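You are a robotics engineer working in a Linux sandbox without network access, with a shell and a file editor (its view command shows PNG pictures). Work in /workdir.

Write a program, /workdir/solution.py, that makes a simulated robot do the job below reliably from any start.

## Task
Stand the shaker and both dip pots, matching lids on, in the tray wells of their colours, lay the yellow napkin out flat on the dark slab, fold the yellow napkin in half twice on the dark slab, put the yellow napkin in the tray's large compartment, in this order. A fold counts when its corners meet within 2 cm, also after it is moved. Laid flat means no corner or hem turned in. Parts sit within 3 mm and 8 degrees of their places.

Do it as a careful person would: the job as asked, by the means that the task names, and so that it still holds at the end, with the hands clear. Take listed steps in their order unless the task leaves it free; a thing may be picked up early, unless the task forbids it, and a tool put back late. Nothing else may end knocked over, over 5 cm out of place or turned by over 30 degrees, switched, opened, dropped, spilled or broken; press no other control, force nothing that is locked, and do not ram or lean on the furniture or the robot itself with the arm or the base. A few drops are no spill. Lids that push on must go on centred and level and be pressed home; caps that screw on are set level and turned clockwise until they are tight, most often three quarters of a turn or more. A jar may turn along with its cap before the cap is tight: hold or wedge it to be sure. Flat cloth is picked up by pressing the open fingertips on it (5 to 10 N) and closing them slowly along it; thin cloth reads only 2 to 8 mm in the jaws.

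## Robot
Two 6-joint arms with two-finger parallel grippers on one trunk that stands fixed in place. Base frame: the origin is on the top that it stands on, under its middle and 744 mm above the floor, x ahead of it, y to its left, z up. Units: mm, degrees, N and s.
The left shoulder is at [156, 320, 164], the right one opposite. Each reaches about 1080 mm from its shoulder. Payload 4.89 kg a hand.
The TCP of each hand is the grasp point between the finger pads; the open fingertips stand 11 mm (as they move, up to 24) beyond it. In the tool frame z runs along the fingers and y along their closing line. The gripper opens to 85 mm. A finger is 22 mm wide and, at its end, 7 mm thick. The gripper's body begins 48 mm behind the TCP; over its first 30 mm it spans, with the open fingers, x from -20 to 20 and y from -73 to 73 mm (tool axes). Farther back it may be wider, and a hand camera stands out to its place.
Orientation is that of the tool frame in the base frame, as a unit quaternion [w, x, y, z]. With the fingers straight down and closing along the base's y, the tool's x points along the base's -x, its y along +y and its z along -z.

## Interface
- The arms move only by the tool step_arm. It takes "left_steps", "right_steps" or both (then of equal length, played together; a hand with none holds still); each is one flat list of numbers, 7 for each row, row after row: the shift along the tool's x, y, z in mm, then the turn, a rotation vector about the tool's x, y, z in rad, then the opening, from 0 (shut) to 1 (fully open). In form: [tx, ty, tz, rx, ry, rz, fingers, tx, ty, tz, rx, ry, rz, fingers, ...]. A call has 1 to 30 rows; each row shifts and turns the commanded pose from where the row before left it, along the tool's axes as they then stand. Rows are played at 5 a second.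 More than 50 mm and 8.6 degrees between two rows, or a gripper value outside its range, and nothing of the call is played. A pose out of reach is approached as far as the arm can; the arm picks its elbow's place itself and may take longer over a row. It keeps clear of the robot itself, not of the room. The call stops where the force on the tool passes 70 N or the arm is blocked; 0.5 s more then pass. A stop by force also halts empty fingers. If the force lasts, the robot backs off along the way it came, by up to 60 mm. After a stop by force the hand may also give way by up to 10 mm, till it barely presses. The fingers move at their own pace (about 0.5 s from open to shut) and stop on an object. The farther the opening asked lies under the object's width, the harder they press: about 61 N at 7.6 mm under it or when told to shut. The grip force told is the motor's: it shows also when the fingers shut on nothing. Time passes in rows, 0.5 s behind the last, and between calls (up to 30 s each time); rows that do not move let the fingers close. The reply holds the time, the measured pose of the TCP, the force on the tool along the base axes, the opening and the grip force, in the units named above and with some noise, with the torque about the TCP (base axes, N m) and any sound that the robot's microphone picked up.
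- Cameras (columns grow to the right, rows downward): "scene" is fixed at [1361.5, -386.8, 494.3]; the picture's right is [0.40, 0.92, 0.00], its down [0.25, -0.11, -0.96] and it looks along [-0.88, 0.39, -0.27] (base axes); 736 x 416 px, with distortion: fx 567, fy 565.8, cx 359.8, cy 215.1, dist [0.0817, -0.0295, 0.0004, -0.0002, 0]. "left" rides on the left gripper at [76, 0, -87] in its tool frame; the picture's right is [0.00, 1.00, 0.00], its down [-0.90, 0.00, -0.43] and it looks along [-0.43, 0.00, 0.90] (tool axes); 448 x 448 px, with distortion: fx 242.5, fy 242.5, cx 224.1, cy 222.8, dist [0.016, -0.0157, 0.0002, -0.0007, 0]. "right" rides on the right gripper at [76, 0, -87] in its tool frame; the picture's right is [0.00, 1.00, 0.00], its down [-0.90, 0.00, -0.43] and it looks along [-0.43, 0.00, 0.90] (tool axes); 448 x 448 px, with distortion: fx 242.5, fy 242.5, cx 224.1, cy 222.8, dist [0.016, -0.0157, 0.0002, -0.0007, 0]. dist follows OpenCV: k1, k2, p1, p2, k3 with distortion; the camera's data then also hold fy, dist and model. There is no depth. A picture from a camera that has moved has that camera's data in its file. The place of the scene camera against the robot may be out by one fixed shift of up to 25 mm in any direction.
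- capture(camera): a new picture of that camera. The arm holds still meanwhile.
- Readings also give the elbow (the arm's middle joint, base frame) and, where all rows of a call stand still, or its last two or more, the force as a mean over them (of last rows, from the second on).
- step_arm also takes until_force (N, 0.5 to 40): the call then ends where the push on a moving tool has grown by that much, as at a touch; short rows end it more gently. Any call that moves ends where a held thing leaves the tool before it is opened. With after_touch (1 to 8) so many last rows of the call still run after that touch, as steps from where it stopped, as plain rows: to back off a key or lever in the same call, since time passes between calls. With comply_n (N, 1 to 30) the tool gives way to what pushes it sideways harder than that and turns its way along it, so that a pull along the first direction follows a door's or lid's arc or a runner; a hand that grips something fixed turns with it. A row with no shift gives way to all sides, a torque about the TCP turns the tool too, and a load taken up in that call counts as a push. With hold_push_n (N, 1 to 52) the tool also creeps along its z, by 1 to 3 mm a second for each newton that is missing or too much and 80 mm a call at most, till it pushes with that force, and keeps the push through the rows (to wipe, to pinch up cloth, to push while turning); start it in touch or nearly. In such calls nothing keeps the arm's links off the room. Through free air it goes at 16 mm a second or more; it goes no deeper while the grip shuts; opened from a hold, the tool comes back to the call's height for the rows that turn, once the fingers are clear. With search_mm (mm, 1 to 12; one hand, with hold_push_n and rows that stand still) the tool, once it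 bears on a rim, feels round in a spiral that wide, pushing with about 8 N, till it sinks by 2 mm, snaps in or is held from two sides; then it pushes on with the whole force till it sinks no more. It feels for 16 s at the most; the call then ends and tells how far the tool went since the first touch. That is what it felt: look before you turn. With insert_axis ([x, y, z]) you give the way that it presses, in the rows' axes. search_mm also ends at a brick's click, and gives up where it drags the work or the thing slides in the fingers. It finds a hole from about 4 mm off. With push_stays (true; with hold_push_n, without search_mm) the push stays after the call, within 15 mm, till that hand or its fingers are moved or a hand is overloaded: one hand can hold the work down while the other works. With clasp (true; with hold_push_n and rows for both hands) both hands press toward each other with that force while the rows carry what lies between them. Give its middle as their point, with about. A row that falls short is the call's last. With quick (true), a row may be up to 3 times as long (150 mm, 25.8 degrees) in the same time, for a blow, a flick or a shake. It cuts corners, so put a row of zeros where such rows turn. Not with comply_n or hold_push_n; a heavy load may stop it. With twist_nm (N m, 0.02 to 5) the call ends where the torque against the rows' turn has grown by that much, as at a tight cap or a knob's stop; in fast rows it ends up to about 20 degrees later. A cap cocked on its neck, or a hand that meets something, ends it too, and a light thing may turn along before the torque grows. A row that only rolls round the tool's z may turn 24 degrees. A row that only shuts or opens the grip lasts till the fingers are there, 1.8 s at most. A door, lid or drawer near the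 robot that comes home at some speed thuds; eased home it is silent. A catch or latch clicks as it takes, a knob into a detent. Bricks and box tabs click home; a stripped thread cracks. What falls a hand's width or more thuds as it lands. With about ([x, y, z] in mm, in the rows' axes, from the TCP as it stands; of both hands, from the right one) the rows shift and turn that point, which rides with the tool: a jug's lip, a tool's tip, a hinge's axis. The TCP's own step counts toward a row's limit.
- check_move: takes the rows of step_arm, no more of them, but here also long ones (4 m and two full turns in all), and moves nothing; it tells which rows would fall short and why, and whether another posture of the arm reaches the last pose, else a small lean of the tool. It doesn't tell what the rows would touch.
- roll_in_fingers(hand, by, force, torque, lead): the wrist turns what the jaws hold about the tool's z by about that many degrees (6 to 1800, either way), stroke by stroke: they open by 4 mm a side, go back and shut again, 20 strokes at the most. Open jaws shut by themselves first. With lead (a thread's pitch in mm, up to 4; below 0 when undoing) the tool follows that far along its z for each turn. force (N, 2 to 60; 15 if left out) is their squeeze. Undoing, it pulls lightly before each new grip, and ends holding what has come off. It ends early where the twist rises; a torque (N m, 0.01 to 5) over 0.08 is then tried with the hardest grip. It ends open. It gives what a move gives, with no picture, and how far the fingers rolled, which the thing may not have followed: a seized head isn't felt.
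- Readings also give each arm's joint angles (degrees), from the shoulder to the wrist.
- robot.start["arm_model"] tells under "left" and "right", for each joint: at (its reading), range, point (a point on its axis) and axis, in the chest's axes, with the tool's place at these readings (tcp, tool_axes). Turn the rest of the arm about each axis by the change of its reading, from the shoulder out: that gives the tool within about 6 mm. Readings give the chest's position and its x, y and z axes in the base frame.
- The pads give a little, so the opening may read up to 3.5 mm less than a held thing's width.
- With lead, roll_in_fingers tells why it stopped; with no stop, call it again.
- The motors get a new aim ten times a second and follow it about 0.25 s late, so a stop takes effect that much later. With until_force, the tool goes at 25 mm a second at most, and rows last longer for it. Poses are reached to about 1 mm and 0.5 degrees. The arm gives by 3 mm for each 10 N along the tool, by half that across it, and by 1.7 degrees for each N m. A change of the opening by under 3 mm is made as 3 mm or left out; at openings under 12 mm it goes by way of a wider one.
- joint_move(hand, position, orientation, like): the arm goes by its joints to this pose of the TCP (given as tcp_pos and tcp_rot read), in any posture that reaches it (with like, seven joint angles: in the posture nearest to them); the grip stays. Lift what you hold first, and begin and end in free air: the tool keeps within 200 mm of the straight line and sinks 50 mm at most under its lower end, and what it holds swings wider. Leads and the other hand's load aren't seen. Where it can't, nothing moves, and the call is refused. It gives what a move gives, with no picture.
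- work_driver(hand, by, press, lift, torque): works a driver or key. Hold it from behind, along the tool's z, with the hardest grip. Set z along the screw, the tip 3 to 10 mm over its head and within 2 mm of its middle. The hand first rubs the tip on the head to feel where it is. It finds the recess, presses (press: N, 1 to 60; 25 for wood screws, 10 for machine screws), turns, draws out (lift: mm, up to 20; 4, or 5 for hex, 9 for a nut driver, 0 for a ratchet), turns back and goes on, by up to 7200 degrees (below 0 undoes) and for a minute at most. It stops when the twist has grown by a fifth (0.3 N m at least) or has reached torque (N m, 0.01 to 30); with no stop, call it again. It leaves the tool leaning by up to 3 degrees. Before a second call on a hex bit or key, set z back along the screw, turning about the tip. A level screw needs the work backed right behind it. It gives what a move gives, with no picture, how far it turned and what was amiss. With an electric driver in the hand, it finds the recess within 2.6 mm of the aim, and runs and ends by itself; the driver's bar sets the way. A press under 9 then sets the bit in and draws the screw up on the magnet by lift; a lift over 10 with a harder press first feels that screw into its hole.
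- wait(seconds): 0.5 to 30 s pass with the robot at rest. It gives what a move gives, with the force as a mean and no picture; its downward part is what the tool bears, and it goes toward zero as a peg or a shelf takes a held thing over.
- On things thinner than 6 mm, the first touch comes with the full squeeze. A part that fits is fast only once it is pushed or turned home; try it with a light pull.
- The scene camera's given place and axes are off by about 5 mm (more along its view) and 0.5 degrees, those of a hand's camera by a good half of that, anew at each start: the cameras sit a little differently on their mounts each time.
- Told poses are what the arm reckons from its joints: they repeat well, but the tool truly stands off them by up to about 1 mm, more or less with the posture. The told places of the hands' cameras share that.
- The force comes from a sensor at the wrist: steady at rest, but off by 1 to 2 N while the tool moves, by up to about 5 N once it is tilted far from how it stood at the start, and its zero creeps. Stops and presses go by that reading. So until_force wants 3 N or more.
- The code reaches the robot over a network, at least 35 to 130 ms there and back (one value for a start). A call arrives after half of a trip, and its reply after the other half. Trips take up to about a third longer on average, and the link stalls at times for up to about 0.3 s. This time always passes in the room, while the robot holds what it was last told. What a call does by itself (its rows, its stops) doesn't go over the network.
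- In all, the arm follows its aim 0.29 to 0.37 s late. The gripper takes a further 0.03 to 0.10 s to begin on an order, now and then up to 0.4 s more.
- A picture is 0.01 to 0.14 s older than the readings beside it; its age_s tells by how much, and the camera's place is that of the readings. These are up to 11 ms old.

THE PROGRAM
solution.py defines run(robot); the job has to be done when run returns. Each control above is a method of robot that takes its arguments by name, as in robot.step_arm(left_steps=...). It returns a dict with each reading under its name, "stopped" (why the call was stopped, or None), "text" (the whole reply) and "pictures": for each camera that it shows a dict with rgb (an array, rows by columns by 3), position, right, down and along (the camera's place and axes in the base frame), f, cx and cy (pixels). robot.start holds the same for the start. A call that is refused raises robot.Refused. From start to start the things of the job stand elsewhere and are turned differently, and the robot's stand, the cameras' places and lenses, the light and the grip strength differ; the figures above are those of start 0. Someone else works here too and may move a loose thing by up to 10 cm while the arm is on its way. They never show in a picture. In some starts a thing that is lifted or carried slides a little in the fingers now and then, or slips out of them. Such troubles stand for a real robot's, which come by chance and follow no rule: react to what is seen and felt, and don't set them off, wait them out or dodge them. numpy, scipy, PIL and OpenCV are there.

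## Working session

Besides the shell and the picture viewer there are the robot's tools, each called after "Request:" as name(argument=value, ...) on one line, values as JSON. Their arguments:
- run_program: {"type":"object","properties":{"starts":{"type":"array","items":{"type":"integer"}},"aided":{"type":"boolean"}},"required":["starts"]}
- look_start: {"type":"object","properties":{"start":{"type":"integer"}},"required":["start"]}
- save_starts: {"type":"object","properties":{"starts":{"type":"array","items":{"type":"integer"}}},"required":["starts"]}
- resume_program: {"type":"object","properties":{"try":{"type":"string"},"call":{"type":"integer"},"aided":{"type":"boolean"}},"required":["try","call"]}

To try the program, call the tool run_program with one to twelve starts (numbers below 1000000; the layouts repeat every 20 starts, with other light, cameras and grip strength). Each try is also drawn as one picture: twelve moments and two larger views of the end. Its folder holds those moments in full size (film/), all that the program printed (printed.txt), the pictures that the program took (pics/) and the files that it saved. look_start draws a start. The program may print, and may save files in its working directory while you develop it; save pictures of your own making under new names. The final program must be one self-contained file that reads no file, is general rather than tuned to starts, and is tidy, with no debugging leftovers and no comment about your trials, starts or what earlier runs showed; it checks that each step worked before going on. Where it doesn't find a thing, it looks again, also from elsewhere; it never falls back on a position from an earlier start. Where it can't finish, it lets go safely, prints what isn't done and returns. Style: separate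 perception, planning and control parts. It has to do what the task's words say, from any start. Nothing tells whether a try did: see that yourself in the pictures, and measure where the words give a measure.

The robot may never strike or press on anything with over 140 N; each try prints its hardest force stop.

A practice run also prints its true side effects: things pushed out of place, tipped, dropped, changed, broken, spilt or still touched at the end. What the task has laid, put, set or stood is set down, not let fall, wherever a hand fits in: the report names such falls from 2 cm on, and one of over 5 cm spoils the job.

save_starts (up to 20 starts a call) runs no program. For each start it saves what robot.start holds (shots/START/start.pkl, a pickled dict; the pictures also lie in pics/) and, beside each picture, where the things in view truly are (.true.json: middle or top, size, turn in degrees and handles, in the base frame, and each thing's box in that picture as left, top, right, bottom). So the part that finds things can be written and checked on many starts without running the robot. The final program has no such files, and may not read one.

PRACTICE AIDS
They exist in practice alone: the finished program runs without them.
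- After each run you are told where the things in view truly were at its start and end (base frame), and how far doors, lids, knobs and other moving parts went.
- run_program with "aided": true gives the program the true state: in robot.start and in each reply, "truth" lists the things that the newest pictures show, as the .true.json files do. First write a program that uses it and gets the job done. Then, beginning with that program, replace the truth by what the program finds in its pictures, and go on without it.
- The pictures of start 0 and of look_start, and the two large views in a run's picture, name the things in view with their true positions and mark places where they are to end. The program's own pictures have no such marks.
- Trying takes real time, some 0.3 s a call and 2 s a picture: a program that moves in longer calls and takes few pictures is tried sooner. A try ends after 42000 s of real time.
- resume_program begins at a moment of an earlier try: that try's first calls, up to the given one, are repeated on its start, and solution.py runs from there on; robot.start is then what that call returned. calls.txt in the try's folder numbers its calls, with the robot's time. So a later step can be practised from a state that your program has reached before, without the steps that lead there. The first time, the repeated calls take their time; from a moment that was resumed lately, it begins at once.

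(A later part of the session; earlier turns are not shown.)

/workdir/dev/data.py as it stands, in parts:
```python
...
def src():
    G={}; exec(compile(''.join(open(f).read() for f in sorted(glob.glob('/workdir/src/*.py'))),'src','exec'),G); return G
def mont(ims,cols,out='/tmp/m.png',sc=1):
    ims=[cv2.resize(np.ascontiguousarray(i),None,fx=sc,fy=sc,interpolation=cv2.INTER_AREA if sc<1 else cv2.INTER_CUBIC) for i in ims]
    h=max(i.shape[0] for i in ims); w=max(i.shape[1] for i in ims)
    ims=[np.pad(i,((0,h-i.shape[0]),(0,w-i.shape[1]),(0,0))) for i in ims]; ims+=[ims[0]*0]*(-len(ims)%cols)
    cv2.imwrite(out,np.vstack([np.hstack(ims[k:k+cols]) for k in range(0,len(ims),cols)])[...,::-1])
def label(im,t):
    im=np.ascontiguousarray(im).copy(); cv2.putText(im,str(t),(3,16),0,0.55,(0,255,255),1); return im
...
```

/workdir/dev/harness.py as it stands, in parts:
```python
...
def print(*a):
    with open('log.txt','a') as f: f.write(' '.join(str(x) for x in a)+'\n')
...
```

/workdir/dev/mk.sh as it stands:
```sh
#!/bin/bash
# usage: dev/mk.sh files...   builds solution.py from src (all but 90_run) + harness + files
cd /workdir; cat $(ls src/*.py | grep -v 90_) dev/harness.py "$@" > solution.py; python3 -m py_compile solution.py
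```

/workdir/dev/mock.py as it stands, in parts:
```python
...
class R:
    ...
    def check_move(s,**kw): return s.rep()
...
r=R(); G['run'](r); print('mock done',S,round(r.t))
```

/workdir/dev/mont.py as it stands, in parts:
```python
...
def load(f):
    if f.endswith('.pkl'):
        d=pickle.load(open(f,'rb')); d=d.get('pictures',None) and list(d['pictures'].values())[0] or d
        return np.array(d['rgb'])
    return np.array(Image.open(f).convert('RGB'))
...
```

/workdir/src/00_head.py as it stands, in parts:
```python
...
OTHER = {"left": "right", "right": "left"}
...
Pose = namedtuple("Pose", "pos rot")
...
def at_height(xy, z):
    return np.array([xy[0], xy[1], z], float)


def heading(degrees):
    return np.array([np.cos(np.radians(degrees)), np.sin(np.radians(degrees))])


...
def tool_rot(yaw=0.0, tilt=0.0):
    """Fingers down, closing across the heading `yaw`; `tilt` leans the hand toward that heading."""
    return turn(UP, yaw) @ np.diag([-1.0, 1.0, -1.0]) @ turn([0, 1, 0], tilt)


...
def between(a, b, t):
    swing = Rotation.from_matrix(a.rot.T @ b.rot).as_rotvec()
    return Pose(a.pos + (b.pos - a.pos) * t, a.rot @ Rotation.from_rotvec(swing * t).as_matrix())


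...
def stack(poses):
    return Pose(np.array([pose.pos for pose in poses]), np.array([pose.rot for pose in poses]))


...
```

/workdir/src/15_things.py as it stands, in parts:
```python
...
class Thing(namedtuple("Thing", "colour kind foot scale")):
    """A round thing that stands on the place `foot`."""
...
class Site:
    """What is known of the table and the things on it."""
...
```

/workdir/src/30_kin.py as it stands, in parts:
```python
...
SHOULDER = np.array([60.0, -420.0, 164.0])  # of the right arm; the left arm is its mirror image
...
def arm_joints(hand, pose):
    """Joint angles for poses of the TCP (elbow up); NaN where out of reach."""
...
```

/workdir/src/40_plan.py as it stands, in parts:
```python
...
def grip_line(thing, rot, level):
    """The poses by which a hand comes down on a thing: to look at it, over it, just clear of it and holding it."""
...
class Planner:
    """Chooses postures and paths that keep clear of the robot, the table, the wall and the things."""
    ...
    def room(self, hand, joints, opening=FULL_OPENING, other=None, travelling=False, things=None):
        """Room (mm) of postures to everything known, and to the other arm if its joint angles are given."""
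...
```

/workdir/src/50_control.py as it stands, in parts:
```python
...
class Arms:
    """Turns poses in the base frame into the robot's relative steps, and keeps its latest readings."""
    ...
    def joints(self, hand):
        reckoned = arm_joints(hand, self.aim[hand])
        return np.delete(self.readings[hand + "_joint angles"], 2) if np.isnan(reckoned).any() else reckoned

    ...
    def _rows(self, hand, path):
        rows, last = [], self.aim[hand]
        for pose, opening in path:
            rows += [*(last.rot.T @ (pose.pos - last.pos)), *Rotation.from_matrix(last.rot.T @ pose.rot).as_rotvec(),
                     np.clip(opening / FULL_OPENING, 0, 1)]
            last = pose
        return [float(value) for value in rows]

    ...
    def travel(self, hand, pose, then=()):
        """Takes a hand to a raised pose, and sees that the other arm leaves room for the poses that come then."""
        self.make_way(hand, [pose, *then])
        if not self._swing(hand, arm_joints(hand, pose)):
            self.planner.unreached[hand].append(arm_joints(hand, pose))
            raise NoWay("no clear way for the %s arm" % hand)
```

```bash
cd /workdir && for s in 5 0 10; do echo == $s; grep -vE "^  #" runs/019_start$s/log.txt | cut -c1-160; done; sed -n '/#3[0-9] /,$p' runs/019_start5/log.txt | grep -v cap0 | cut -c1-170 | head -120
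```

```text
== 5
put ('grey', 'shaker') right 0.3 0.3
put ('red', 'pot') right 3.9 5.2
put ('red', 'pot') right 0.0 8.0
put ('red', 'pot') right 0.5 2.4
put ('green', 'pot') left -0.1 0.2
put ('red', 'lid') left -1.2 0.8
put ('green', 'lid') left 3.0 5.2
put ('green', 'lid') left -0.2 0.6
left over []
RIGID 0.7/z6/t0 1.6/z6/t0 1.5/z6/t0 1.0/z42/t0 1.4/z42/t0
real 561
== 0
grey shaker: a move stopped: stopped in row 12 (left hand): the arm was blocked; the commanded pose is now the measured one
put ('grey', 'shaker') right 0.2 0.9
put ('red', 'pot') left 0.9 1.3
green pot: a move stopped: fell short
green pot: a move stopped: fell short
green pot: it isn't to be seen
green pot: a move stopped: fell short
green pot: a move stopped: fell short
red lid: the red lid isn't where it should be
red lid: it isn't to be seen
red lid: the red pot isn't where it should be
red lid: the red pot isn't where it should be
red lid: it isn't to be seen
left over [('green', 'pot'), ('red', 'lid'), ('green', 'lid')]
RIGID 1.5/z5/t0 0.8/z5/t0 886.1/z0/t0 797.9/z0/t0 105.7/z0/t0
real 921
== 10
put ('grey', 'shaker') left 0.2 0.7
put ('red', 'pot') left 0.7 2.6
put ('green', 'pot') right 0.0 0.5
put ('red', 'lid') left -1.2 1.2
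green lid: a move stopped: fell short
green lid: the green lid isn't where it should be
green lid: the green lid isn't where it should be
green lid: the green pot isn't where it should be
green lid: the green pot isn't where it should be
left over [('green', 'lid')]
RIGID 1.1/z6/t0 1.1/z6/t0 2.0/z6/t0 1.0/z39/t0 626.6/z0/t0
real 541
  #31 t52.0 step R [311.0, -372.5, 388.9] F[-0.2, -0.2, -0.7] w85.2 g0  
  #33 t55.4 step L [438.4, 253.4, 179.5] F[-1.8, -1.3, 0.3] w85.2 g0  
  #35 t59.1 step R [52.9, -113.7, 202.0] F[0.6, -0.6, -0.4] w85.2 g0  
  #37 t62.4 step R [356.6, -293.4, 201.4] F[0.0, -0.2, -0.5] w85.2 g0  
  #39 t64.8 step R [257.2, -398.1, 167.0] F[0.1, -0.7, -0.7] w85.2 g0  
  #41 t68.0 step R [195.5, -226.9, 167.9] F[0.6, -0.5, -0.1] w85.2 g0  
  #43 t71.7 step R [415.8, -303.5, 219.1] F[-0.3, 0.1, 0.6] w85.2 g0  
  #45 t74.1 step R [406.8, -251.9, 208.2] F[-0.1, -0.3, 0.0] w85.2 g0  
  #47 t75.9 step R [405.9, -251.4, 86.0] F[0.0, -0.2, 0.2] w61.2 g0  
  #48 t77.8 step R [406.2, -251.5, 60.6] F[0.1, -0.1, -0.2] w61.2 g0  
  #49 t79.2 step R [406.1, -251.5, 61.1] F[0.1, -0.3, 1.5] w40.3 g63  
  #50 t80.3 step R [405.6, -251.5, 86.2] F[-0.1, -0.3, -1.0] w40.3 g62  
  #51 t81.8 step R [405.9, -251.7, 207.7] F[0.2, 0.3, -1.3] w40.3 g63  
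  #52 t84.7 step L [640.3, 386.9, 497.6] F[-0.4, 0.2, -0.9] w85.2 g0  
  #53 t88.7 step R [432.3, 304.0, 213.5] F[-0.1, -0.2, -0.8] w40.3 g63  
  #55 t90.5 step R [430.5, 304.3, 93.0] F[0.0, 0.4, -0.8] w40.3 g63  
  #56 t93.5 step R [430.9, 304.5, 67.0] F[0.0, 0.1, 0.7] w40.3 g63 stopped in row 11 (right hand): the force on the tool changed by as much as was asked; the commanded po
  #57 t94.8 step R [430.9, 304.5, 67.0] F[0.0, -0.2, 0.2] w53.5 g0  
  #58 t97.1 step R [430.1, 303.8, 213.6] F[0.2, -0.2, -0.1] w85.2 g0  
put ('grey', 'shaker') right 0.3 0.3
  #60 t99.7 step L [461.6, 459.3, 366.0] F[-0.7, 0.2, -0.8] w85.2 g0  
  #61 t103.8 step R [7.6, -131.4, 187.3] F[0.2, 0.1, 0.1] w85.2 g0  
  #63 t105.7 step R [6.8, -131.8, 60.8] F[0.4, -0.3, 0.3] w82.3 g0  
  #64 t107.6 step R [7.6, -131.2, 33.5] F[0.1, 0.4, 0.1] w82.3 g0  
  #65 t109.6 step R [7.6, -131.2, 33.8] F[0.5, -0.1, 0.7] w56.9 g62  
  #66 t110.7 step R [7.3, -131.3, 59.4] F[0.1, 0.0, -0.9] w56.9 g62  
  #67 t112.2 step R [6.4, -131.5, 184.2] F[0.2, -0.4, -1.1] w56.9 g62  
  #68 t113.6 step L [461.6, 459.3, 366.1] F[-1.0, 0.1, -0.7] w85.2 g0  
  #69 t117.9 step R [506.5, 283.5, 192.2] F[-0.2, 0.0, -0.8] w56.9 g62  
  #71 t119.8 step R [507.7, 282.9, 66.0] F[-0.2, 0.1, -0.9] w56.9 g61  
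  #72 t122.6 step R [507.9, 283.2, 43.6] F[0.2, 0.1, 0.7] w56.9 g62 stopped in row 11 (right hand): the force on the tool changed by as much as was asked; the commanded p
  #73 t139.9 step R [512.7, 280.0, 43.6] F[0.9, 3.5, 6.0] w56.9 g62  
  #74 t142.1 step R [512.7, 280.1, 43.5] F[-0.4, 0.2, -0.1] w73.9 g0  
  #75 t144.4 step R [506.5, 281.8, 187.2] F[0.2, 0.5, -0.6] w85.2 g0  
put ('red', 'pot') right 3.9 5.2
  #77 t146.0 step L [461.6, 459.3, 366.1] F[-0.7, 0.2, -0.8] w85.2 g0  
  #78 t147.3 step R [511.9, 278.9, 188.8] F[0.0, 0.6, -0.3] w85.2 g0  
  #80 t149.4 step R [508.9, 278.6, 64.7] F[0.5, 0.3, 0.1] w82.1 g0  
  #81 t151.3 step R [508.3, 278.0, 39.4] F[-0.1, 0.1, 0.1] w82.1 g0  
  #82 t152.6 step R [508.3, 278.0, 39.9] F[-0.2, 0.1, 2.5] w56.9 g51  
  #83 t154.0 step R [508.8, 278.3, 65.7] F[-0.1, 0.2, -1.1] w56.9 g51  
  #84 t155.5 step R [508.1, 278.7, 190.9] F[-0.1, 0.0, -0.9] w56.9 g51  
  #85 t157.8 step L [639.6, 385.6, 497.5] F[-0.7, 0.0, -0.2] w85.2 g0  
  #86 t159.1 step R [506.7, 283.5, 190.4] F[0.0, 0.1, -1.3] w56.9 g51  
  #88 t161.1 step R [511.1, 280.7, 65.5] F[0.0, 0.1, -1.4] w56.9 g51  
  #89 t163.4 step R [511.4, 280.6, 46.3] F[-0.5, 0.1, -0.9] w56.9 g51 stopped in row 9 (right hand): the force on the tool changed by as much as was asked; the commanded 
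  #90 t181.1 step R [515.7, 277.3, 39.7] F[0.9, 3.2, 6.0] w56.9 g51  
  #91 t183.3 step R [515.7, 277.3, 39.7] F[0.2, 0.0, -0.1] w73.9 g0  
  #92 t185.6 step R [511.2, 279.5, 186.5] F[0.2, 0.0, -0.4] w85.2 g0  
put ('red', 'pot') right 0.0 8.0
  #94 t187.1 step L [639.3, 385.9, 497.6] F[-0.6, 0.3, -0.2] w85.2 g0  
  #95 t188.4 step R [519.2, 278.4, 188.6] F[-0.2, 0.5, -0.3] w85.2 g0  
  #97 t190.3 step R [517.2, 278.3, 64.9] F[-0.1, 0.0, 0.2] w82.1 g0  
  #98 t192.2 step R [517.9, 277.8, 39.8] F[0.2, 0.1, 0.0] w82.1 g0  
  #99 t193.7 step R [517.9, 277.9, 40.2] F[-0.3, 0.4, 1.7] w57.1 g50  
  #100 t194.8 step R [517.7, 277.9, 64.8] F[0.1, 0.0, -1.2] w57.1 g50  
  #101 t196.3 step R [518.0, 277.9, 191.1] F[0.1, -0.1, -1.1] w57.1 g50  
  #102 t197.8 step L [640.0, 386.3, 498.4] F[-0.3, -0.2, -0.5] w85.2 g0  
  #103 t199.1 step R [507.1, 282.9, 190.4] F[0.3, -0.2, -1.0] w57.1 g50  
  #105 t201.0 step R [518.6, 280.0, 65.2] F[0.4, 0.1, -0.8] w57.1 g50  
  #106 t203.7 step R [518.4, 279.8, 40.2] F[0.3, 0.1, 0.3] w57.1 g50 stopped in row 10 (right hand): the force on the tool changed by as much as was asked; the commanded 
  #107 t205.1 step R [518.4, 279.8, 40.1] F[0.3, 0.3, -0.3] w74.4 g0  
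  #108 t207.4 step R [518.6, 280.1, 190.0] F[0.3, 0.2, -0.2] w85.2 g0  
put ('red', 'pot') right 0.5 2.4
  #110 t213.0 step R [557.8, -504.0, 414.4] F[0.7, 0.5, -0.3] w85.2 g0  
  #111 t218.4 step L [332.1, -333.1, 182.7] F[0.3, -0.4, -0.1] w85.2 g0  
  #113 t220.4 step L [332.6, -333.6, 58.8] F[0.2, 0.1, -0.2] w82.3 g0  
  #114 t222.3 step L [332.3, -333.5, 33.0] F[-0.5, 0.4, 0.2] w82.3 g0  
  #115 t224.0 step L [332.3, -333.5, 33.4] F[-0.8, 0.2, 1.7] w58.1 g53  
  #116 t225.3 step L [332.6, -333.9, 59.3] F[-0.3, 0.1, -1.3] w58.1 g53  
  #117 t226.8 step L [333.4, -333.5, 184.1] F[-0.2, 0.2, -1.8] w58.1 g54  
  #118 t232.0 step R [-56.2, -989.4, 498.5] F[0.5, 0.4, 0.0] w85.2 g0  
  #119 t236.5 step L [355.1, 324.2, 190.3] F[-0.4, 0.0, -0.6] w58.1 g54  
  #121 t238.4 step L [365.9, 328.0, 65.6] F[0.4, 0.4, -1.2] w58.1 g53  
  #122 t241.1 step L [367.2, 328.1, 39.6] F[0.0, 0.3, 0.9] w58.1 g53 stopped in row 10 (left hand): the force on the tool changed by as much as was asked; the commanded p
  #123 t242.4 step L [367.1, 328.1, 39.6] F[-0.2, 0.3, 0.3] w74.9 g0  
  #124 t244.7 step L [365.2, 328.3, 190.3] F[0.0, 0.1, -0.4] w85.2 g0  
put ('green', 'pot') left -0.1 0.2
  #126 t251.5 step R [532.4, -243.9, 414.4] F[0.2, 0.2, -0.3] w85.2 g0  
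  #127 t256.7 step L [219.3, -429.0, 182.0] F[0.6, 0.3, 0.3] w85.2 g0  
  #129 t258.6 step L [219.6, -427.7, 60.4] F[-0.6, -0.1, 0.3] w37.9 g0  
  #130 t260.5 step L [219.3, -427.9, 35.0] F[-0.7, -0.3, 0.5] w37.9 g0  
  #131 t261.8 step L [219.3, -428.0, 35.2] F[0.0, -0.2, 1.2] w16.1 g63  
  #132 t262.9 step L [219.2, -428.2, 61.0] F[-0.2, -0.3, -0.6] w16.1 g62  
  #133 t264.5 step L [219.1, -428.1, 181.9] F[-0.3, -0.1, -1.3] w16.1 g62  
  #134 t266.3 step R [562.2, -372.6, 415.5] F[0.4, 0.4, -0.3] w85.2 g0  
  #135 t271.4 step L [515.0, 279.0, 224.6] F[-0.9, -0.7, -0.8] w16.1 g63  
  #137 t273.3 step L [516.8, 284.9, 105.2] F[-1.2, -0.5, -0.3] w16.1 g62  
  #138 t275.9 step L [516.8, 284.7, 85.1] F[0.0, 0.2, 0.3] w16.1 g62 stopped in row 10 (left hand): the force on the tool changed by as much as was asked; the commanded p
  #139 t280.4 step L [516.9, 285.1, 77.9] F[0.6, -0.6, 1.3] w16.1 g63 stopped in row 3 (left hand): it sank and bears again, or is held from two sides; the commanded pose
  #140 t281.7 step L [516.9, 285.1, 77.8] F[0.4, 0.3, 0.2] w29.5 g0  
  #141 t284.0 step L [516.5, 284.9, 225.2] F[-0.8, -0.2, -0.8] w84.7 g0  
put ('red', 'lid') left -1.2 0.8
  #143 t288.9 step R [109.7, -924.1, 415.6] F[0.1, 0.3, -0.5] w85.2 g0  
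  #144 t293.1 step L [150.0, -209.3, 180.3] F[-0.8, -0.1, -0.4] w84.7 g0  
  #146 t294.9 step L [148.6, -209.2, 60.6] F[-0.2, -0.2, -0.1] w37.9 g0  
  #147 t296.9 step L [149.1, -209.4, 34.8] F[-0.6, 0.1, 0.1] w37.9 g0  
  #148 t298.2 step L [149.1, -209.4, 34.8] F[-0.5, 0.1, -0.3] w16.1 g62  
  #149 t299.6 step L [147.7, -209.3, 60.6] F[0.0, 0.3, -0.3] w16.1 g63  
  #150 t301.1 step L [147.7, -208.0, 181.4] F[-0.6, -0.7, -1.3] w16.1 g62  
  #151 t305.2 step L [367.0, 327.9, 225.4] F[0.2, 0.1, -0.4] w15.6 g62  
  #153 t307.1 step L [363.1, 333.0, 105.5] F[0.4, -0.2, -0.3] w15.6 g63  
  #154 t309.9 step L [363.7, 332.6, 81.8] F[1.2, -2.1, 1.0] w15.6 g62 stopped in row 11 (left hand): the force on the tool changed by as much as was asked; the commanded 
  #155 t327.2 step L [359.6, 327.9, 82.1] F[2.9, 0.2, 4.7] w15.6 g62  
  #156 t329.0 step L [359.5, 328.0, 82.2] F[-0.2, 0.0, 0.1] w30.5 g0  
  #157 t331.3 step L [362.3, 333.4, 222.8] F[0.1, 0.2, -0.1] w85.2 g0  
put ('green', 'lid') left 3.0 5.2
  #159 t332.8 step L [359.3, 328.3, 223.6] F[0.0, 0.6, -0.4] w85.2 g0  
  #161 t334.6 step L [359.2, 328.6, 104.1] F[-0.4, 0.5, -0.5] w38.4 g0  
  #162 t336.5 step L [359.0, 328.7, 78.7] F[0.0, 1.0, 0.4] w38.4 g0  
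  #163 t337.8 step L [359.0, 328.7, 78.7] F[0.6, 0.8, 1.0] w16.1 g62  
  #164 t339.1 step L [358.5, 328.5, 105.2] F[0.0, 0.4, -1.1] w16.1 g62  
  #165 t340.7 step L [358.8, 328.0, 225.3] F[-0.1, 0.7, -1.0] w16.1 g62  
  #166 t342.0 step L [366.3, 327.4, 225.2] F[0.6, 0.1, -1.1] w16.1 g61  
  #168 t343.9 step L [360.0, 328.7, 105.7] F[-0.3, 0.0, -1.1] w16.1 g62  
  #169 t346.8 step L [360.0, 328.5, 78.9] F[0.0, 0.2, 0.5] w16.1 g62 stopped in row 11 (left hand): the force on the tool changed by as much as was asked; the commanded p
  #170 t348.1 step L [359.9, 328.5, 78.9] F[0.0, 0.0, -0.3] w29.5 g0  
  #171 t350.4 step L [359.6, 328.9, 225.3] F[0.2, 0.1, 0.0] w85.2 g0  
put ('green', 'lid') left -0.2 0.6
left over []
```

```bash
cd /workdir && grep -B4 -A3 -E "blocked;|fell short" runs/019_start0/log.txt | grep -v cap0 | cut -c1-200 | head -60; echo; grep -B5 -A16 -E "fell short" runs/019_start10/log.txt | cut -c1-200 | head -60; python3 - <<'P'
import pickle,glob
c=pickle.load(open(sorted(glob.glob('/workdir/runs/019_start5/cap*.pk'))[-1],'rb'))
for k,v in c['truth'].items(): print(v)
print(c['read'])
P
```

```text
  #20 t35.8 step L [228.5, 120.1, 230.6] F[0.0, -0.1, 0.2] w85.3 g0  
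  #22 t39.5 step L [438.7, 425.2, 390.3] F[-0.2, -0.3, 0.2] w85.3 g0  
  #24 t42.7 step L [63.5, 283.1, 392.7] F[0.2, 0.4, 0.0] w85.3 g0 stopped in row 12 (left hand): the arm was blocked; the commanded pose is now the measured one 
grey shaker: a move stopped: stopped in row 12 (left hand): the arm was blocked; the commanded pose is now the measured one
  #25 t43.8 step L [63.5, 282.9, 392.6] F[0.7, 0.2, -0.2] w85.3 g0 R [471.3, -127.3, 414.7] F[0.1, -0.2, 0.1] w85.3 g0  
  #26 t45.0 step L [63.5, 282.9, 392.6] F[0.4, 0.3, -0.2] w85.3 g0 R [471.3, -127.3, 414.7] F[0.1, -0.1, -0.2] w85.3 g0  
  #27 t48.6 step L [467.4, 453.0, 390.0] F[0.2, -0.2, -0.2] w85.3 g0  
--
  #86 t178.3 step L [180.1, -272.0, 165.9] F[-0.5, -1.0, -0.2] w85.3 g0  
  #88 t180.2 step L [114.5, -293.8, 84.6] F[-0.9, -0.8, -0.2] w78.5 g0  
  #89 t181.4 wait L [114.7, -293.8, 84.8] F[-0.6, -0.9, -0.1] w78.5 g0 R [-57.1, -989.0, 497.0] F[0.7, -0.1, 0.4] w85.3 g0  
green pot: a move stopped: fell short
  #90 t182.7 step L [114.7, -293.8, 84.8] F[-0.8, -0.9, 0.1] w85.3 g0 R [-57.1, -989.0, 497.0] F[0.5, 0.1, 0.6] w85.3 g0  
  #91 t183.8 step L [114.6, -293.6, 150.9] F[-0.7, -1.1, -0.8] w85.3 g0  
  #92 t185.0 step L [114.7, -293.6, 151.0] F[-0.4, -1.1, -1.0] w85.3 g0 R [-57.1, -989.0, 497.0] F[0.5, -0.3, 0.2] w85.3 g0  
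--
  #118 t266.9 step L [181.1, -272.0, 164.9] F[-0.4, -0.9, 0.1] w85.3 g0  
  #120 t268.8 step L [115.8, -294.5, 84.4] F[-0.6, -0.9, -0.1] w78.5 g0  
  #121 t269.9 wait L [116.0, -294.6, 84.7] F[-0.4, -1.0, -0.1] w78.5 g0 R [20.5, -821.8, 366.4] F[0.5, -0.2, 0.3] w85.3 g0  
green pot: a move stopped: fell short
  #122 t271.3 step L [116.0, -294.6, 84.6] F[-0.3, -0.8, -0.1] w85.3 g0 R [20.6, -821.8, 366.4] F[0.4, 0.2, 0.2] w85.3 g0  
  #123 t272.4 step L [116.2, -294.8, 151.6] F[-0.2, -0.9, -0.4] w85.3 g0  
  #124 t273.6 step L [116.3, -294.9, 151.2] F[-0.3, -1.0, -0.5] w85.3 g0 R [20.6, -821.7, 366.4] F[0.3, 0.3, 0.6] w85.3 g0  
--
  #168 t371.6 step L [181.2, -272.2, 167.1] F[-0.2, -0.5, 0.0] w85.3 g0  
  #170 t373.5 step L [116.6, -294.0, 85.7] F[-0.3, -0.9, -0.1] w78.5 g0  
  #171 t374.6 wait L [116.7, -294.1, 86.0] F[-0.4, -1.0, 0.1] w78.5 g0 R [19.8, -821.3, 367.5] F[0.2, 0.1, 0.0] w85.3 g0  
green pot: a move stopped: fell short
  #172 t375.9 step L [116.3, -295.1, 85.6] F[-0.6, -0.7, 0.1] w85.3 g0 R [19.9, -821.3, 367.5] F[0.1, 0.0, 0.0] w85.3 g0  
  #173 t377.1 step L [117.1, -294.0, 150.7] F[-0.3, -0.9, -0.9] w85.3 g0  
  #174 t378.2 step L [117.1, -294.1, 150.4] F[-0.2, -0.9, -0.9] w85.3 g0 R [19.9, -821.3, 367.6] F[0.3, 0.5, -0.2] w85.3 g0  
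--
  #197 t439.9 step L [180.0, -272.0, 167.6] F[-0.1, -0.8, -0.3] w85.3 g0  
  #199 t441.9 step L [115.8, -294.7, 85.4] F[-0.1, -0.7, 0.2] w78.5 g0  
  #200 t443.0 wait L [115.6, -294.6, 85.1] F[-0.3, -0.6, 0.0] w78.5 g0 R [20.7, -820.7, 366.0] F[0.4, -0.5, -0.1] w85.3 g0  
green pot: a move stopped: fell short
  #201 t444.4 step L [115.6, -294.6, 85.1] F[-0.1, -0.4, 0.0] w85.3 g0 R [20.7, -820.7, 366.0] F[0.6, -0.1, -0.4] w85.3 g0  
  #202 t445.5 step L [115.7, -294.6, 151.3] F[-0.4, -0.9, -0.4] w85.3 g0  
  #203 t446.6 step L [115.8, -294.6, 151.0] F[-0.4, -1.0, -0.7] w85.3 g0 R [20.7, -820.7, 366.0] F[0.3, -0.5, -0.3] w85.3 g0  

put ('red', 'lid') left -1.2 1.2
  #103 t201.6 step L [193.1, -216.9, 160.4] F[-0.7, -0.8, 0.7] w85.3 g0  
  #104 cap033 left
  #105 t203.8 step L [103.4, -290.8, 76.1] F[-0.8, -0.7, 0.9] w37.1 g0  
  #106 t204.8 wait L [103.5, -290.7, 76.1] F[-0.5, -0.7, 1.0] w37.1 g0 R [-23.5, -916.1, 416.5] F[0.5, -0.8, 0.0] w85.3 g0  
green lid: a move stopped: fell short
  #107 t206.2 step L [103.4, -290.7, 76.1] F[-0.7, -0.8, 0.9] w57.1 g0 R [-23.5, -916.0, 416.5] F[0.8, -0.7, -0.1] w85.3 g0  
  #108 t207.4 step L [104.4, -291.3, 154.1] F[-0.7, -0.8, 0.4] w57.1 g0  
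  #109 t208.7 step L [104.4, -291.2, 154.4] F[-0.4, -0.7, 0.2] w85.3 g0 R [-23.5, -916.0, 416.5] F[0.8, -1.0, -0.1] w85.3 g0  
  #110 t213.9 step L [396.8, 377.5, 395.2] F[-0.5, 0.3, -0.2] w85.3 g0  
  #111 cap034 left
  #112 t215.9 step L [427.4, 252.9, 367.5] F[-0.1, 0.7, 0.0] w85.3 g0  
  #113 t222.7 step R [370.7, 1.0, 394.9] F[0.4, -2.4, 1.3] w85.3 g0  
  #114 t225.1 step R [146.0, 99.8, 392.5] F[-0.4, -1.6, 0.3] w85.3 g0  
  #115 cap035 right
  #116 t227.8 step R [328.7, -149.4, 393.6] F[0.1, -1.3, -1.1] w85.3 g0  
  #117 cap036 right
  #118 t233.5 step R [-7.8, -295.2, 393.5] F[0.3, 0.6, 0.1] w85.3 g0  
  #119 cap037 right
  #120 t237.0 step R [254.6, -404.4, 394.0] F[1.4, 0.7, -2.7] w85.3 g0  
  #121 cap038 right
  #122 t240.8 step L [460.2, 301.8, 184.0] F[-0.3, -0.3, 0.8] w85.3 g0  
{'name': 'bamboo tasting tray', 'centre': [475.0, 421.0, 4.0], 'size': [249.0, 342.0, 21.0], 'yaw': 162.0, 'tilt': 0, 'foot_top_z': [-6.0, 14.0]}
{'name': 'salsa pot', 'centre': [514.0, 282.0, 22.0], 'size': [58.0, 58.0, 44.0], 'yaw': -117.0, 'tilt': 0, 'foot_top_z': [0.0, 44.0]}
{'name': 'salsa pot lid', 'centre': [513.0, 282.0, 50.0], 'size': [58.0, 58.0, 28.0], 'yaw': -131.0, 'tilt': 0, 'foot_top_z': [36.0, 64.0]}
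{'name': 'guacamole pot', 'centre': [361.0, 329.0, 22.0], 'size': [58.0, 58.0, 44.0], 'yaw': 34.0, 'tilt': 0, 'foot_top_z': [0.0, 44.0]}
{'name': 'guacamole pot lid', 'centre': [360.0, 328.0, 50.0], 'size': [58.0, 58.0, 28.0], 'yaw': -177.0, 'tilt': 0, 'foot_top_z': [36.0, 64.0]}
{'name': 'pepper shaker', 'centre': [438.0, 305.0, 31.0], 'size': [52.0, 52.0, 62.0], 'yaw': 95.0, 'tilt': 0, 'foot_top_z': [0.0, 62.0]}
{'name': 'yellow napkin', 'centre': [297.0, 36.0, -1.0], 'corners': [[452.0, 169.0, -6.0], [278.0, 171.0, 3.0], [177.0, -105.0, 2.0], [227.0, -129.0, -5.0]], 'top_z': 20.0, 'own_corners': [[315.0, 137.0, -5.0], [452.0, 169.0, -6.0], [372.0, 81.0, -4.0], [227.0, -129.0, -5.0]], 'lies_open': 0.43}
{'name': 'dark slab', 'top': [318.0, 6.0, -6.0], 'size': [420.0, 420.0], 'yaw': -100.0}
{'name': "tray's large compartment", 'top': [489.0, 464.0, 0.0], 'size': [234.0, 237.0], 'yaw': 162.0}
{'name': 'wooden rolling pin', 'centre': [-90.0, -773.0, 173.0], 'size': [336.0, 40.0, 40.0], 'yaw': -92.0, 'tilt': 6, 'foot_top_z': [151.0, 195.0]}
{'stopped': None, 'time': 352.9, 'left_tcp_pos': [422.1, 256.0, 178.4], 'left_tcp_rot': [-0.095, 0.757, 0.637, 0.114], 'left_ft_force': [-0.3, -1.0, 0.2], 'left_mean force': [0.05, -0.95, 0.41], 'left_wrist_torque': [0.12, -0.03, 0.02], 'left_width': 85.2, 'left_grip_force': 0.0, 'left_joint angles': [15.1, -7.2, 0.0, 123.4, 114.7, 106.9, -84.5], 'left_elbow': [7.1, 427.0, 586.1], 'right_tcp_pos': [109.6, -924.1, 415.5], 'right_tcp_rot': [0.001, 0.854, 0.52, -0.001], 'right_ft_force': [0.1, 0.2, -0.3], 'right_mean force': [0.12, 0.32, -0.37], 'right_wrist_torque': [-0.01, 0.01, 0.03], 'right_width': 85.2, 'right_grip_force': 0.0, 'right_joint angles': [-99.7, 0.3, 0.0, 79.7, 80.1, 90.0, 17.7], 'right_elbow': [67.2, -422.9, 589.0], "left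 joints allow a turn about the tool's z of": [90.0, -260.0], 'chest position': [0.1, 0.0, 163.9], 'chest axes': [[1.0, 0.0, 0.0], [0.0, 1.0, 0.0], [0.0, 0.0, 1.0]]}
```

```bash
cd /workdir && grep -B1 -E "isn't where" runs/019_start0/log.txt runs/019_start10/log.txt | grep cap | cut -c1-100; grep -B3 -E "blocked; the" runs/019_start0/log.txt | head -5 | cut -c1-100; python3 - <<'P'
import sys; sys.path.insert(0,'dev')
from data import *
G=src()
def show(d,n,h,pos=None):
    c=pickle.load(open(f'runs/{d}/cap{n:03d}.pk','rb')); r=c['read']
    q={k:np.delete(r[k+'_joint angles'],2) for k in('left','right')}
    if pos is not None:
        P=G['arm_shape'](h,q[h])[0]; q[h]=G['arm_joints'](h,G['Pose'](np.array(pos),P.rot))
    L={k:G['arm_shape'](k,q[k],78)[1] for k in q}; o=G['OTHER'][h]
    print(d,n,q[h].round(),q[o].round())
    for name,B in(('other',L[o]),('trunk',G['TRUNK'])):
        D=G['segment_distance'](L[h].starts[:,None],L[h].ends[:,None],B.starts[None],B.ends[None])-L[h].radii[:,None]-B.radii
        print(name,[(tuple(int(x) for x in np.unravel_index(i,D.shape)),round(float(D.flat[i]))) for i in np.argsort(D,axis=None)[:4]])
import re
for d,k,pos in(('019_start0',87,[114.5,-293.8,84.6]),('019_start10',104,[103.4,-290.8,76.1])):
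    n=int(re.search(r'#%d cap(\d+)'%k,open(f'runs/{d}/log.txt').read())[1]); show(d,n,'left',pos)
P
```

```text
runs/019_start0/log.txt-  #224 cap079 left
runs/019_start10/log.txt-  #127 cap041 right
runs/019_start10/log.txt-  #146 cap049 right
  #21 cap009 left
  #22 t39.5 step L [438.7, 425.2, 390.3] F[-0.2, -0.3, 0.2] w85.3 g0  
  #23 cap010 left
  #24 t42.7 step L [63.5, 283.1, 392.7] F[0.2, 0.4, 0.0] w85.3 g0 stopped in row 12 (left hand): the
grey shaker: a move stopped: stopped in row 12 (left hand): the arm was blocked; the commanded pose 
019_start0 28 [ 65.  36.  86. 119.  60.  84.] [-115.   15.   50.   65.   90.  160.]
other [((12, 0), 38), ((9, 0), 39), ((11, 1), 44), ((11, 0), 50)]
trunk [((3, 3), 113), ((2, 3), 128), ((11, 1), 201), ((13, 1), 207)]
019_start10 33 [ 61.  35. 102. 148.  46. 106.] [-115.   -0.   80.   80.   90.  107.]
other [((12, 0), 47), ((9, 0), 61), ((9, 1), 71), ((11, 0), 75)]
trunk [((3, 3), 126), ((6, 1), 135), ((2, 3), 140), ((5, 1), 145)]
```

View /workdir/runs/019_start0/film.png

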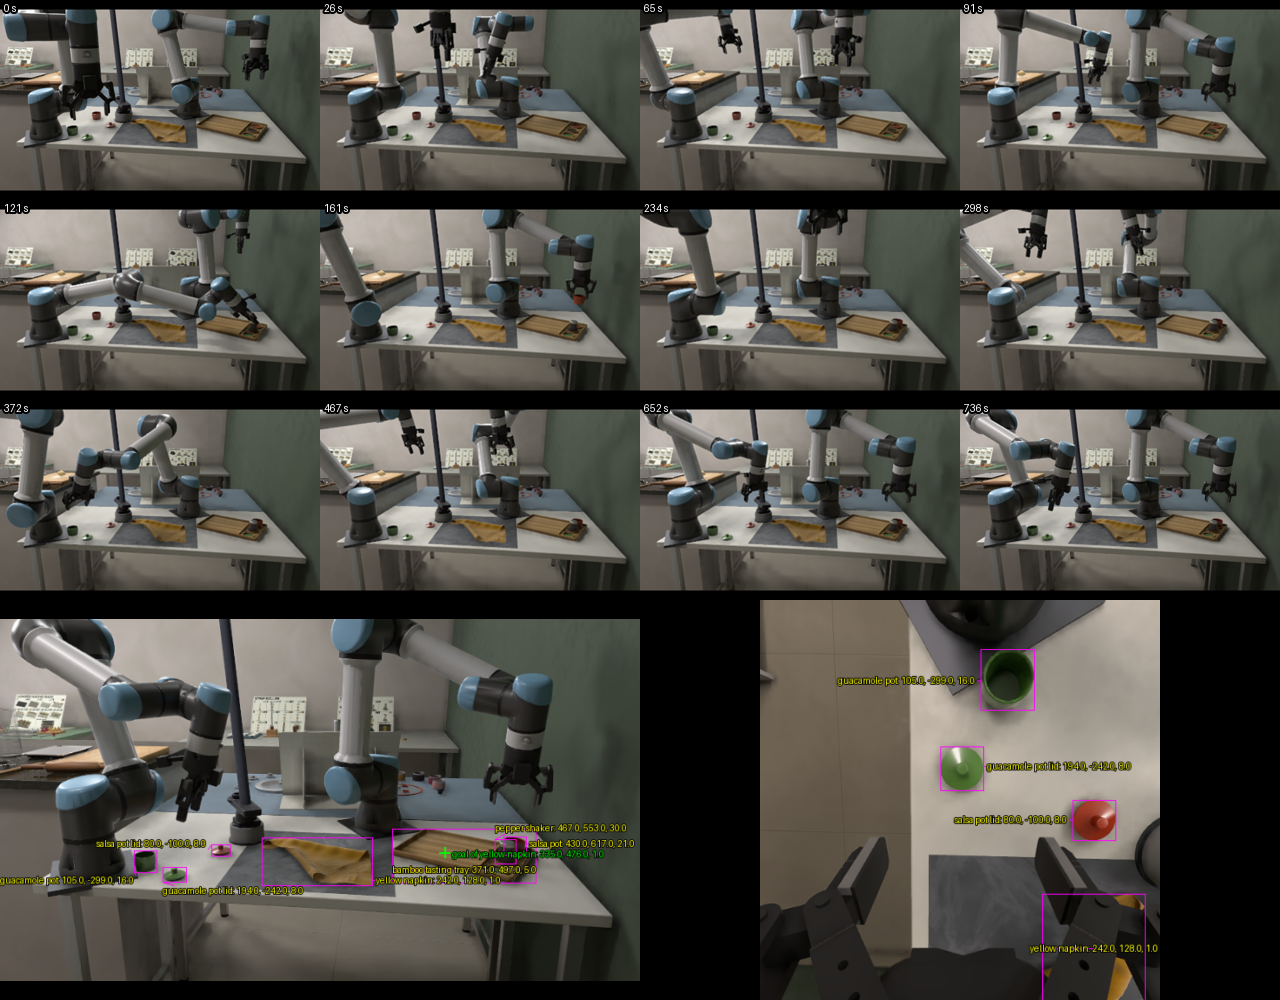

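```bash
cd /workdir && sed -n 22,27p runs/019_start0/calls.txt | cut -c1-300; ls runs/019_start0 | grep -v cap | head; cat > dev/e22.py <<'P'
def main(robot):
    a=Arms(robot,Planner(Site())); rng=np.random.default_rng(1); out=[]
    a.travel('left',Pose(np.array([330,-150,200.]),tool_rot(0)),then=[Pose(np.array([130,-330,100.]),tool_rot(0)),Pose(np.array([230,-430,100.]),tool_rot(0)])])
    def probe(h,N):
        n=0
        while n<N:
            p=SHOULDER[:2]+heading(rng.uniform(-30,150))*rng.uniform(110,230); rot=tool_rot(rng.uniform(0,360),rng.choice([0,15,30,45,55])); w=rng.choice([37,78])
            line=grip_line(Thing('red','lid',at_height(p,-4),1),rot,-4)
            P=[between(x,y,t) for x,y in zip([a.aim[h]]+line,line) for t in np.linspace(0,1,8)]
            q=arm_joints(h,stack(P))
            if not a.planner.room(h,q,w,other=a.joints(OTHER[h])).min()>-12 or abs(np.diff(q,axis=0)).max()>60 or a.planner.room(h,q[:8],w,other=a.joints(OTHER[h])).min()<15: continue
            n+=1; t=robot._r.check_move(**{h+'_steps':a._rows(h,[(x,w) for x in line])})['text'][:400]
            out.append((h,[tuple(x) for x in line],w,a.joints(OTHER[h]),t))
    probe('left',150)
    a.travel('right',Pose(np.array([300,-200,200.]),tool_rot(0)),then=[Pose(np.array([130,-130,100.]),tool_rot(0)]),Pose(np.array([430,-30,100.]),tool_rot(0)])])
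    probe('right',150)
    pickle.dump(out,open('probe.pk','wb'))
P
dev/mk.sh dev/e22.py && time python3 dev/mock.py 5
```

```text
22 39.5 s step_arm
23 39.6 s capture
24 42.7 s step_arm
25 43.8 s step_arm
26 45.0 s step_arm
27 48.6 s step_arm
calls.txt
film
film.png
log.txt
pics
printed.txt
solution.py  File "solution.py", line 1169
    a.travel('left',Pose(np.array([330,-150,200.]),tool_rot(0)),then=[Pose(np.array([130,-330,100.]),tool_rot(0)),Pose(np.array([230,-430,100.]),tool_rot(0)])])
                                                                                                                                                            ^
SyntaxError: closing parenthesis ']' does not match opening parenthesis '('
```

```bash
cd /workdir && sed -i 's/tool_rot(0)\])\])/tool_rot(0))])/; s/tool_rot(0)\]),/tool_rot(0)),/' dev/e22.py && dev/mk.sh dev/e22.py && time python3 dev/mock.py 5
python3 - <<'P'
import sys; sys.path.insert(0,'dev')
from data import *
G=src()
for n in (1,9,10,11):
    c=pickle.load(open(f'runs/019_start0/cap{n:03d}.pk','rb')); r=c['read']; q=np.delete(r['left_joint angles'],2); L=G['arm_shape']('left',q)[1]
    N=-np.append(G['heading'](-122),0); print(q, (np.maximum(L.starts@N,L.ends@N)+L.radii-N@[222,125,0]).round())
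for yaw in range(0,360,45):
  for t in (0,17):
    q=G['arm_joints']('left',G['Pose'](np.array([63.5,283.1,392.7]),G['tool_rot'](yaw,t))); L=G['arm_shape']('left',q)[1]; print(yaw,t,q.round(),(np.maximum(L.starts@N,L.ends@N)+L.radii-N@[222,125,0]).max().round(),G['own_room'](q,L).round())
P
```

```text
mock done 5 10
[-43.8 -16.2 114.9  98.7  90.  -43.8] [224. 215. 180.  98. 461. 468. 539. 529. 527. 477. 543. 555. 463. 549.]
[ 41.5 -22.2 125.  103.6  95.  -98.4] [224. 187. 103. 219. 222. 181.  37.  27.  28.  91. -36.  33.  26.  -2.]
[ -11.2  -19.2  102.4   89.1  105.8 -112.1] [224. 197. 114. 104. 368. 385. 352. 372. 379. 440. 321. 397. 365. 398.]
[ -14.5  -15.7  100.3   91.5  105.4 -115.4] [224. 198. 119. 117. 397. 413. 391. 410. 417. 478. 359. 435. 404. 437.]
0 0 [ 10. -60. 109.  49.  90.  10.] 224.0 128.0
0 17 [  2. -52. 106.  37.  89.   2.] 224.0 105.0
45 0 [ 10. -60. 109.  49.  90.  55.] 224.0 110.0
45 17 [nan nan nan nan nan nan] nan nan
90 0 [ 10. -60. 109.  49.  90. 100.] 224.0 104.0
90 17 [nan nan nan nan nan nan] nan nan
135 0 [ 10. -60. 109.  49.  90. 145.] 224.0 106.0
135 17 [nan nan nan nan nan nan] nan nan
180 0 [  10.  -60.  109.   49.   90. -170.] 224.0 10.0
180 17 [  55.  -57.  114.   67.  104. -127.] 333.0 133.0
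225 0 [  10.  -60.  109.   49.   90. -125.] 224.0 110.0
225 17 [ 60. -47. 110.  59. 106. -74.] 341.0 140.0
270 0 [ 10. -60. 109.  49.  90. -80.] 224.0 104.0
270 17 [ 49. -43. 107.  51. 101. -40.] 280.0 127.0
315 0 [ 10. -60. 109.  49.  90. -35.] 224.0 116.0
315 17 [ 30. -45. 106.  45.  94. -14.] 224.0 120.0
real	0m10.709s
user	0m10.773s
sys	0m0.064s
```

Request:
run_program(starts=[5], aided=true)

```text
start 5: the program ran to its end; ended at 41 s after 303 calls; force stops 0; side effects: none; picture: runs/020_start5/film.png
truly, at the start (base frame, mm): bamboo tasting tray middle [463.0, 421.0, 4.0], turned 165.0 degrees; salsa pot middle [7.0, -131.0, 16.0], turned -96.0 degrees; salsa pot lid middle [219.0, -428.0, 8.0], turned 159.0 degrees; guacamole pot middle [333.0, -335.0, 16.0], turned -44.0 degrees; guacamole pot lid middle [149.0, -209.0, 8.0], turned 102.0 degrees; pepper shaker middle [407.0, -252.0, 25.0], turned 47.0 degrees; yellow napkin middle [297.0, 36.0, -1.0], its own corners [[315.0, 137.0, -5.0], [452.0, 169.0, -6.0], [372.0, 81.0, -4.0], [227.0, -129.0, -5.0]], 43% lying open; dark slab top [318.0, 6.0, -6.0], turned -100.0 degrees; tray's large compartment top [475.0, 466.0, 0.0], turned 165.0 degrees
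truly, at the end (base frame, mm): bamboo tasting tray middle [463.0, 421.0, 4.0], turned 165.0 degrees; salsa pot middle [7.0, -131.0, 16.0], turned -96.0 degrees; salsa pot lid middle [219.0, -428.0, 8.0], turned 159.0 degrees; guacamole pot middle [333.0, -335.0, 16.0], turned -44.0 degrees; guacamole pot lid middle [149.0, -209.0, 8.0], turned 102.0 degrees; pepper shaker middle [407.0, -252.0, 25.0], turned 47.0 degrees; yellow napkin middle [297.0, 36.0, -1.0], its own corners [[315.0, 137.0, -5.0], [452.0, 169.0, -6.0], [372.0, 81.0, -4.0], [227.0, -129.0, -5.0]], 43% lying open; dark slab top [318.0, 6.0, -6.0], turned -100.0 degrees; tray's large compartment top [475.0, 466.0, 0.0], turned 165.0 degrees
```

```bash
cd /workdir && grep -B12 -E "isn't where" runs/019_start0/log.txt runs/019_start10/log.txt | grep -E "cap|isn't" | cut -c1-100 | tr '\n' ' ' | sed 's/runs.019_//g; s/.log.txt//g'
```

```text
start0-  #213 cap074 right start0-  #215 cap075 left start0-  #217 cap076 right start0-  #219 cap077 right start0-  #221 cap078 right start0-  #224 cap079 left start0:red lid: the red lid isn't where it should be start0-  #278 cap100 left start0:red lid: the red pot isn't where it should be start0-  #313 cap111 left start0:red lid: the red pot isn't where it should be start10-  #117 cap036 right start10-  #119 cap037 right start10-  #121 cap038 right start10-  #123 cap039 left start10-  #125 cap040 right start10-  #127 cap041 right start10:green lid: the green lid isn't where it should be start10-  #136 cap044 right start10-  #138 cap045 right start10-  #140 cap046 right start10-  #142 cap047 left start10-  #144 cap048 right start10-  #146 cap049 right start10:green lid: the green lid isn't where it should be start10-  #173 cap058 right start10:green lid: the green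 pot isn't where it should be start10-  #205 cap067 right start10:green lid: the green pot isn't where it should be 
```

```bash
cd /workdir && python3 - <<'P'
import sys; sys.path.insert(0,'dev')
from data import *
G=src()
ims=[label(pickle.load(open(f'runs/019_start{s}/cap{n:03d}.pk','rb'))['pic']['rgb'],(s,n)) for s,n in((0,79),(0,100),(0,111),(10,41),(10,58),(10,67))]
ns=[int(m) for m in re.findall(r'#(?:54|70|136) cap(\d+)',open('runs/019_start5/log.txt').read())]
ims+=[label(pickle.load(open(f'runs/019_start5/cap{n:03d}.pk','rb'))['pic']['rgb'],(5,n)) for n in ns]
mont(ims,3,sc=1)
O=pickle.load(open('runs/020_start5/probe.pk','rb'))
from collections import Counter
print(Counter((o[0],re.sub(r'[-\d.]+','',o[4])[:200]) for o in O).most_common(8))
print([o[4] for o in O if 'short' in o[4]][:3])
P
```

```text
[(('right', 'every row is in reach'), 130), (('left', 'every row is in reach'), 124), (('right', "right hand would fall short: row  (row : the arm would meet the robot's body; short by  mm and  degrees; no clear posture reaches the last pose from here; it does with the tool turned by [, , ] degree"), 11), (('left', 'left hand would fall short: row , ,  (row : the arm would meet the other arm; short by  mm and  degrees; no clear posture reaches the last pose from here)'), 5), (('left', 'left hand would fall short: row , ,  (row : the arm would meet the other arm; short by  mm and  degrees; no clear posture reaches the last pose from here; it does with the tool turned by [, , ] degree'), 5), (('left', "left hand would fall short: row  (row : the arm would meet the robot's body; short by  mm and  degrees; no clear posture reaches the last pose from here; it does with the tool turned by [, , ] degrees"), 4), (('left', "left hand would fall short: row ,  (row : the arm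 would meet the robot's body; short by  mm and  degrees; no clear posture reaches the last pose from here; it does with the tool turned by [, , ] degre"), 4), (('right', "right hand would fall short: row ,  (row : the arm would meet the robot's body; short by  mm and  degrees; no clear posture reaches the last pose from here; it does with the tool turned by [, , ] degr"), 4)]
["left hand would fall short: row 4 (row 4: the arm would meet the robot's body; short by 8.0 mm and 0.0 degrees; no clear posture reaches the last pose from here; it does with the tool turned by [-8.0, 12.0, -3.0] degrees about the base axes)", 'left hand would fall short: row 2, 3, 4 (row 2: the arm would meet the other arm; short by 16.0 mm and 0.0 degrees; no clear posture reaches the last pose from here)', 'left hand would fall short: row 2, 3, 4 (row 2: the arm would meet the other arm; short by 51.0 mm and 0.0 degrees; no clear posture reaches the last pose from here)']
```

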